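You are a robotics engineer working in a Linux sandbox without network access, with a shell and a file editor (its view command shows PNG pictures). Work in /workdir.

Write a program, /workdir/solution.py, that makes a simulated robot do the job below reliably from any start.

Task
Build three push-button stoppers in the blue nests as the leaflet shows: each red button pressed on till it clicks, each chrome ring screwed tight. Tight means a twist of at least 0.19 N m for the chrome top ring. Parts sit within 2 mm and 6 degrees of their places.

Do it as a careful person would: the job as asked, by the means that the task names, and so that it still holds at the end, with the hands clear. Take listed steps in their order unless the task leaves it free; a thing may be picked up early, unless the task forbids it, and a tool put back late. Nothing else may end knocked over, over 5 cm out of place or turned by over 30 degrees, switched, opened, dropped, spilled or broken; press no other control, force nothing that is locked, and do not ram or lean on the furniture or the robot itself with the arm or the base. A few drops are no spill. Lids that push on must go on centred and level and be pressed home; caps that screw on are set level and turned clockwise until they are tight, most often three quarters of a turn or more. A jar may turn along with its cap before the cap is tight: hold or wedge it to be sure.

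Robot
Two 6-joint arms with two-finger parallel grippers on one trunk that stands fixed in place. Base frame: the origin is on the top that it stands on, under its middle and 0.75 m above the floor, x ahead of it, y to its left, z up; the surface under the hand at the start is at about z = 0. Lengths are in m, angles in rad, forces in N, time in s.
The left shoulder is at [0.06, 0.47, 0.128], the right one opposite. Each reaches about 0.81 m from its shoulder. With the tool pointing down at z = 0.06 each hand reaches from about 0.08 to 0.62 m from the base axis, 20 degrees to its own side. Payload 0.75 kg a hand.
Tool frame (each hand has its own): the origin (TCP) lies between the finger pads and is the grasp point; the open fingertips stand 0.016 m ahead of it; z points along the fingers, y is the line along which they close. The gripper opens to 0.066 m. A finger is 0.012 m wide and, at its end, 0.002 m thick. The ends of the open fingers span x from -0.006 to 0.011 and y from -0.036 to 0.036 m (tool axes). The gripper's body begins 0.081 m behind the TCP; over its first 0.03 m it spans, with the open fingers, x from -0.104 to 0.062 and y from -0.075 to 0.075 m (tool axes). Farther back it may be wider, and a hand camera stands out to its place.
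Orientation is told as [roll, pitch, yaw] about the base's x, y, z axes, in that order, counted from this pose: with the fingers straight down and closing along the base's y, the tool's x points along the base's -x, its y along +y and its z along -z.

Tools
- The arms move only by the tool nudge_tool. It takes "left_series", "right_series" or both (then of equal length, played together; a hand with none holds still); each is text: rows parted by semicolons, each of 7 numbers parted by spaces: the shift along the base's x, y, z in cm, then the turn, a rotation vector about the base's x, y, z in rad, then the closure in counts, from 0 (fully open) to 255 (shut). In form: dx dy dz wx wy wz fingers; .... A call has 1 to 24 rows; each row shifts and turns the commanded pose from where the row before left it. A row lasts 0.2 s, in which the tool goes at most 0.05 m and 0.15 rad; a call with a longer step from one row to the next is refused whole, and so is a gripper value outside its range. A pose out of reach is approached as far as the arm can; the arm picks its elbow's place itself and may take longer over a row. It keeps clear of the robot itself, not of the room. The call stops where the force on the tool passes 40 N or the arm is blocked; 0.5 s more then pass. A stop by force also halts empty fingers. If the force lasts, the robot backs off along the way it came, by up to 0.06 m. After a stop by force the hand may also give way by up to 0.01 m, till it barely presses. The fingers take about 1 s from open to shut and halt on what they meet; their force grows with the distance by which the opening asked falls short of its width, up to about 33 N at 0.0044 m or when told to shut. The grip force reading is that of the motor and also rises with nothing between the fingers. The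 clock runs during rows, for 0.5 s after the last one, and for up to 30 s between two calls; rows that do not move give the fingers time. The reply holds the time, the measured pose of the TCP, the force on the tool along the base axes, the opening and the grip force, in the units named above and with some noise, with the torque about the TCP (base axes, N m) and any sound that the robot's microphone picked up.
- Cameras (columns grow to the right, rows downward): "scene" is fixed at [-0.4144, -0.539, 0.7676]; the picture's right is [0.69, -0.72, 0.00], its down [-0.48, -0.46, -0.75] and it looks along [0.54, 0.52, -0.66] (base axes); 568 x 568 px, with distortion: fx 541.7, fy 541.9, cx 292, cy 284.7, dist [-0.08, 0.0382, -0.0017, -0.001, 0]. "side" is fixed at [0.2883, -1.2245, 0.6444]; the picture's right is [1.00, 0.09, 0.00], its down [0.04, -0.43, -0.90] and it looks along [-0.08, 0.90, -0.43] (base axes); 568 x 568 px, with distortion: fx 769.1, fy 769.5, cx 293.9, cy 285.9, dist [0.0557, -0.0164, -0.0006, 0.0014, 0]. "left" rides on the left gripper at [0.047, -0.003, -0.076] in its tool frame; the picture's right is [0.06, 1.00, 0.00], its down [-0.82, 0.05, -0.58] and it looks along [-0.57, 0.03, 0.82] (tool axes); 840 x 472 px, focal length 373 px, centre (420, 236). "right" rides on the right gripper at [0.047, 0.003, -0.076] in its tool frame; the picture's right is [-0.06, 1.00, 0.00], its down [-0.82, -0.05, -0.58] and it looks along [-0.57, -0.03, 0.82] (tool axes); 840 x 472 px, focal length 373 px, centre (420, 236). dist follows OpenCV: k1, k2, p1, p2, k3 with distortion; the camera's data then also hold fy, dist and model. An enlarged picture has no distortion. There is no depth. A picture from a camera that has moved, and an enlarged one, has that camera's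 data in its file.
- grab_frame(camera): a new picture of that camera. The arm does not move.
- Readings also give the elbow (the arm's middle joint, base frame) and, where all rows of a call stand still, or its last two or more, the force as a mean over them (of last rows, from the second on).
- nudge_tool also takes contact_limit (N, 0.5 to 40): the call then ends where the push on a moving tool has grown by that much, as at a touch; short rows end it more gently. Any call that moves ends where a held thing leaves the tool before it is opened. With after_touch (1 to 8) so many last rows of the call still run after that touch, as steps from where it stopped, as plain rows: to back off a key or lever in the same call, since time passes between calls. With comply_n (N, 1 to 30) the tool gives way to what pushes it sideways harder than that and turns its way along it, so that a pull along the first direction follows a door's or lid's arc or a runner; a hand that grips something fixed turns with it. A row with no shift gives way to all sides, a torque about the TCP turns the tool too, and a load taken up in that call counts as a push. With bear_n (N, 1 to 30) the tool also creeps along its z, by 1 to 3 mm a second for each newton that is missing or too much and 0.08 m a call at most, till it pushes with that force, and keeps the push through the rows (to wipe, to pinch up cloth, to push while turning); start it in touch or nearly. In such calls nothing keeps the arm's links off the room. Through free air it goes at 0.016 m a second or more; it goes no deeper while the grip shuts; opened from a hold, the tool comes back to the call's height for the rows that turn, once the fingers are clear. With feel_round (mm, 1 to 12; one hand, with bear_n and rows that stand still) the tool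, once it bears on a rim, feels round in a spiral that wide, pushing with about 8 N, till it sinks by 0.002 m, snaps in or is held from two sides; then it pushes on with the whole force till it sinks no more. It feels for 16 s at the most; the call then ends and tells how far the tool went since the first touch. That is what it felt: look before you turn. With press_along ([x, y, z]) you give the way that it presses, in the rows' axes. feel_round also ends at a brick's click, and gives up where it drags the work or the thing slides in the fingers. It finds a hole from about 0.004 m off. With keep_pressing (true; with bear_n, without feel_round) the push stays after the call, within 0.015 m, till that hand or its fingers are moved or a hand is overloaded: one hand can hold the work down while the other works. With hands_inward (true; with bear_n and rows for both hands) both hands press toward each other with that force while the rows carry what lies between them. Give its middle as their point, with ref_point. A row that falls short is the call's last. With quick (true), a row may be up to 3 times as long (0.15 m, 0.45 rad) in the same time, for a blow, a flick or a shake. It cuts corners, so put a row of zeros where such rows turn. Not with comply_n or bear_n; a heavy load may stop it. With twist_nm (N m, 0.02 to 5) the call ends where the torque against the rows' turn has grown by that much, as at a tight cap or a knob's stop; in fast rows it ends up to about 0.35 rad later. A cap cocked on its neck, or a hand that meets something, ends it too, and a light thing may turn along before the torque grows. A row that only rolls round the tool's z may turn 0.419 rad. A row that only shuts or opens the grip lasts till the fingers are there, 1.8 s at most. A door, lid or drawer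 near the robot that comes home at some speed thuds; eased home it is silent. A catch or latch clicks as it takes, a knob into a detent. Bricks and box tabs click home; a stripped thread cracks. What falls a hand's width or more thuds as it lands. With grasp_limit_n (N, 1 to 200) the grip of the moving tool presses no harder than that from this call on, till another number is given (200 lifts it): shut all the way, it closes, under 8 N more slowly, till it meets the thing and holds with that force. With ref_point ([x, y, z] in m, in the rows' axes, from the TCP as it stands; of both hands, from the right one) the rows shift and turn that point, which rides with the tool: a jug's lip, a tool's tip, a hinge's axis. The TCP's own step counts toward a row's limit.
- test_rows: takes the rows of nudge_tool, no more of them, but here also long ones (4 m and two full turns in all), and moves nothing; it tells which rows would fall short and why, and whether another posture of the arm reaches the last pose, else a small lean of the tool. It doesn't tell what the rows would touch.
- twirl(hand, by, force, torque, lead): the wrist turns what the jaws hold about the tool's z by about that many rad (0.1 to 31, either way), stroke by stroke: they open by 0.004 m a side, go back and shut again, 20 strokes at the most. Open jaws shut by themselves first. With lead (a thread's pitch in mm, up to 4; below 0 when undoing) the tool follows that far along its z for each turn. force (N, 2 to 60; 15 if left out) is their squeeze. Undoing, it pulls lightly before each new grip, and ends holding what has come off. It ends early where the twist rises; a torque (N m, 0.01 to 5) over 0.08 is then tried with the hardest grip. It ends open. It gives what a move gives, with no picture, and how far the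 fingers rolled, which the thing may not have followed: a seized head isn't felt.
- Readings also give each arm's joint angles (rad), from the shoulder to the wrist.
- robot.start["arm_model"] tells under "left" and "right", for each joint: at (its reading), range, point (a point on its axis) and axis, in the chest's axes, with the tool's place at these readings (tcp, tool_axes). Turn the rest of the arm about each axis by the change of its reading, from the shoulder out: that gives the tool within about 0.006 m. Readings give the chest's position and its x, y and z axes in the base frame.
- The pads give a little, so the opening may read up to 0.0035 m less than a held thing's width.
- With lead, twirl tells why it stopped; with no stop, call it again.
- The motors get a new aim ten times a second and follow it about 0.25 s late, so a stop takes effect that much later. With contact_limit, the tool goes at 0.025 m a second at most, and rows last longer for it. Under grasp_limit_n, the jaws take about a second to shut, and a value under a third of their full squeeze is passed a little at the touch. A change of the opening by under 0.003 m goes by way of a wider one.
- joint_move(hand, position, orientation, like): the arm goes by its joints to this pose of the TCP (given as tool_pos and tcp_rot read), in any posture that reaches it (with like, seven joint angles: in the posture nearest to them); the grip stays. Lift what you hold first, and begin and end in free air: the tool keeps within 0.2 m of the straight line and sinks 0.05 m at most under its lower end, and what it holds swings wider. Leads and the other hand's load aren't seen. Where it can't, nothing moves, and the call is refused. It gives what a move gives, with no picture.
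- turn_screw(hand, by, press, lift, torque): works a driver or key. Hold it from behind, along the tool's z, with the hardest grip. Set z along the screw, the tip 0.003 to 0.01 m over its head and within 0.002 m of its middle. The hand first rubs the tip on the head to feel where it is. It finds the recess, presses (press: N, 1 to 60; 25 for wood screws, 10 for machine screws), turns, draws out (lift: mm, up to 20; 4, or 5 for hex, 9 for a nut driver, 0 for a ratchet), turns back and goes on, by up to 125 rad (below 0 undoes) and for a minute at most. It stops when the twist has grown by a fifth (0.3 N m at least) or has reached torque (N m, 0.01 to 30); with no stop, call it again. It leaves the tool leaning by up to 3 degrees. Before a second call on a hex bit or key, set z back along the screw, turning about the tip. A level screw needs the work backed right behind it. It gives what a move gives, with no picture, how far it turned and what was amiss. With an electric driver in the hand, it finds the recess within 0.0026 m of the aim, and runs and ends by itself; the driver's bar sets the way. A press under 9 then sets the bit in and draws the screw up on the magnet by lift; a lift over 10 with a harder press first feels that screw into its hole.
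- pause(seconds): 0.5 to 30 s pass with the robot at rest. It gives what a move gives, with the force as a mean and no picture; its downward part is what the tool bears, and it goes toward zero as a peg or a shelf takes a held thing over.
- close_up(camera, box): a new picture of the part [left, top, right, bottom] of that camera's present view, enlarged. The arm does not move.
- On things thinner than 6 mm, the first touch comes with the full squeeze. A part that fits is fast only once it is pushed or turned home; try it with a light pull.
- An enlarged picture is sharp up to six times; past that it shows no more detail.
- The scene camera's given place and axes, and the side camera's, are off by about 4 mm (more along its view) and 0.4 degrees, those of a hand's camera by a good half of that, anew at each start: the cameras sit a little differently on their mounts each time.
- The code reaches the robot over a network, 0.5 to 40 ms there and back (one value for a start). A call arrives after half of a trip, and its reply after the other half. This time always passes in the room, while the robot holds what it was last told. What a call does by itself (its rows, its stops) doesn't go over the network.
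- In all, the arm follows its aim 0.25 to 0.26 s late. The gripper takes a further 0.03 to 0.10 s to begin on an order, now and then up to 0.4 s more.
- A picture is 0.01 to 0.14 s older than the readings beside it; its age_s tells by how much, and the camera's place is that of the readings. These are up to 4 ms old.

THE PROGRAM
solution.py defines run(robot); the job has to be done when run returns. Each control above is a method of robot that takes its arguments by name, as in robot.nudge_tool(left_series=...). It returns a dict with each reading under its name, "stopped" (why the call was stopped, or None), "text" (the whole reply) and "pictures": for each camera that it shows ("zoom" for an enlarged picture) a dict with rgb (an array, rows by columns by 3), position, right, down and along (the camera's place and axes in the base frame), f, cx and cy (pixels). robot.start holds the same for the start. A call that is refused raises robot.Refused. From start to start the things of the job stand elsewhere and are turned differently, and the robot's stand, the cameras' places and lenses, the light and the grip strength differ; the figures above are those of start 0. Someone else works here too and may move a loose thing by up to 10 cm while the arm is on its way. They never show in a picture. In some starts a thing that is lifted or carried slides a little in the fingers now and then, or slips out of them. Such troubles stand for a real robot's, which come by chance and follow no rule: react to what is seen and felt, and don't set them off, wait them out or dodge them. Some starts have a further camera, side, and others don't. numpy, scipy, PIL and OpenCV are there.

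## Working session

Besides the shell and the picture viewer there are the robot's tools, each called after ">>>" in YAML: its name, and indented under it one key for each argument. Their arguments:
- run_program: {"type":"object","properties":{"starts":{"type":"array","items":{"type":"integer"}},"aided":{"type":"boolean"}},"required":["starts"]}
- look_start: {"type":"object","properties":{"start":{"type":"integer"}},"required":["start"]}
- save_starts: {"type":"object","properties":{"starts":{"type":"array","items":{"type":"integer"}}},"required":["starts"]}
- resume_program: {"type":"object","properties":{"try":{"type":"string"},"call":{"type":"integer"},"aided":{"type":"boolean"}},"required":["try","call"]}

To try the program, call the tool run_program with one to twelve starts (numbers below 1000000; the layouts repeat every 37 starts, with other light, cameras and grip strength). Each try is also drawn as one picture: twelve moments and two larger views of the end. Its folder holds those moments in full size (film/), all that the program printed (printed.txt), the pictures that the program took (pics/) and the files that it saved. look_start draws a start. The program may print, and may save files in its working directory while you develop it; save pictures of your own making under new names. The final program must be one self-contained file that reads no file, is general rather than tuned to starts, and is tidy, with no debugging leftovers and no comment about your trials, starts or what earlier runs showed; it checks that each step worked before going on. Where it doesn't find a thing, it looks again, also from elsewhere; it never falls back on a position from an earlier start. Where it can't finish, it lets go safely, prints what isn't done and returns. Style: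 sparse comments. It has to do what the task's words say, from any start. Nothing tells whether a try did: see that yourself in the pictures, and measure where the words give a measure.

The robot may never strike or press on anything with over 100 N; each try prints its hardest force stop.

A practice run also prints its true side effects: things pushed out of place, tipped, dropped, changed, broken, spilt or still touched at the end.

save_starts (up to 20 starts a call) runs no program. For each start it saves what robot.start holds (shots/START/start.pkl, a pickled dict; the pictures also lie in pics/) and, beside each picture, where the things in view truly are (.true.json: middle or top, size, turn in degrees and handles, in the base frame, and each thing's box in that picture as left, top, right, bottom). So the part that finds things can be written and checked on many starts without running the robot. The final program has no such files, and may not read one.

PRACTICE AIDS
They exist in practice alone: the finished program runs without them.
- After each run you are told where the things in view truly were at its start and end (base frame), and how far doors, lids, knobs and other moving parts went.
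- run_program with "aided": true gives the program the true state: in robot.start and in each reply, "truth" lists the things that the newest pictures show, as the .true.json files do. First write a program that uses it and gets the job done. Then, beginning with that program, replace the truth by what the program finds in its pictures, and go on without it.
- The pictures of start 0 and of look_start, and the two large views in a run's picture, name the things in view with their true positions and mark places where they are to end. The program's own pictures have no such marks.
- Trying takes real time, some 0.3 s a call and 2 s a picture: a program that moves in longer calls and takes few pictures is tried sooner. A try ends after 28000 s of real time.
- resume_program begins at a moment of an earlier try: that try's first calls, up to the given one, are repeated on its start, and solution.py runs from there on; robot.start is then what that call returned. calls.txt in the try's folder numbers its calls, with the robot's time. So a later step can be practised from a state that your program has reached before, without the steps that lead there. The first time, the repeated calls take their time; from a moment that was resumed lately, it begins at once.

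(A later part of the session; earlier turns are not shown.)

View /workdir/v/m.png

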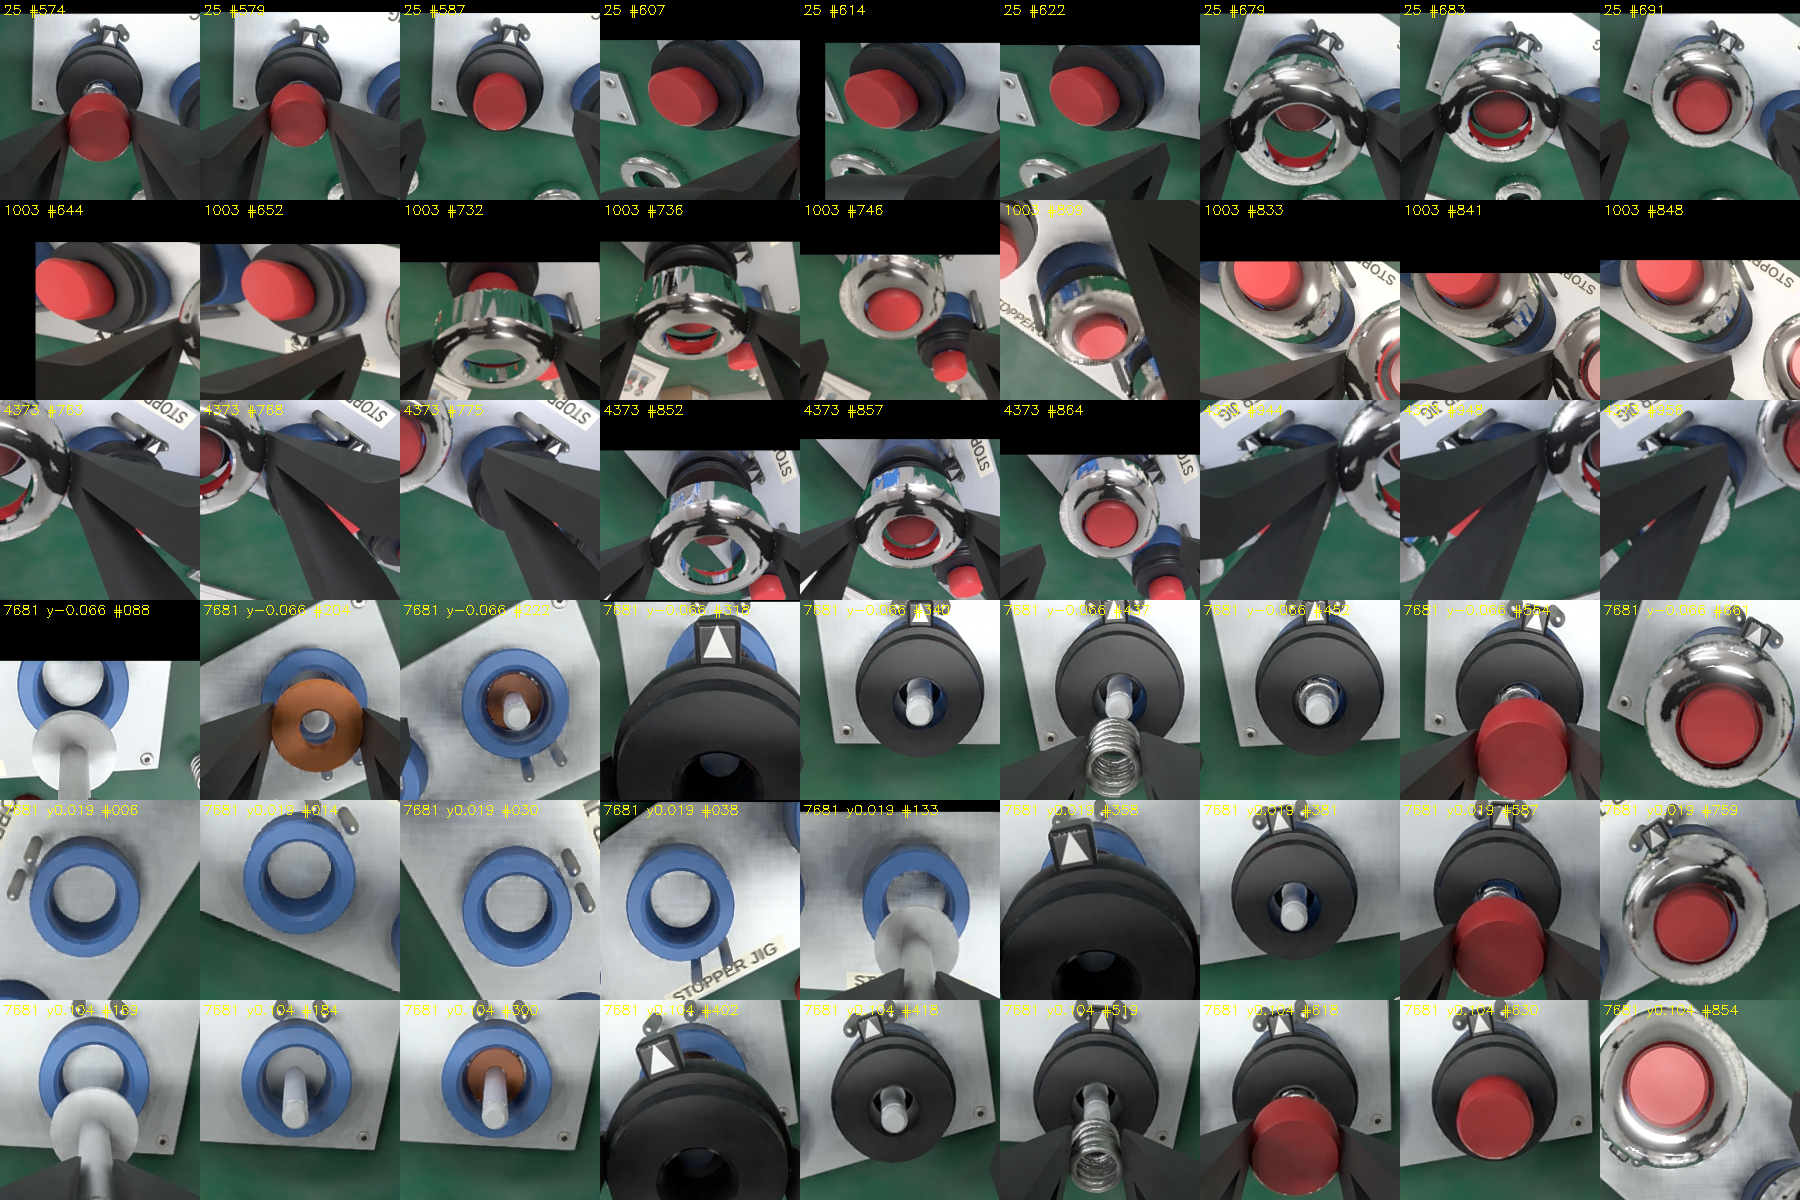

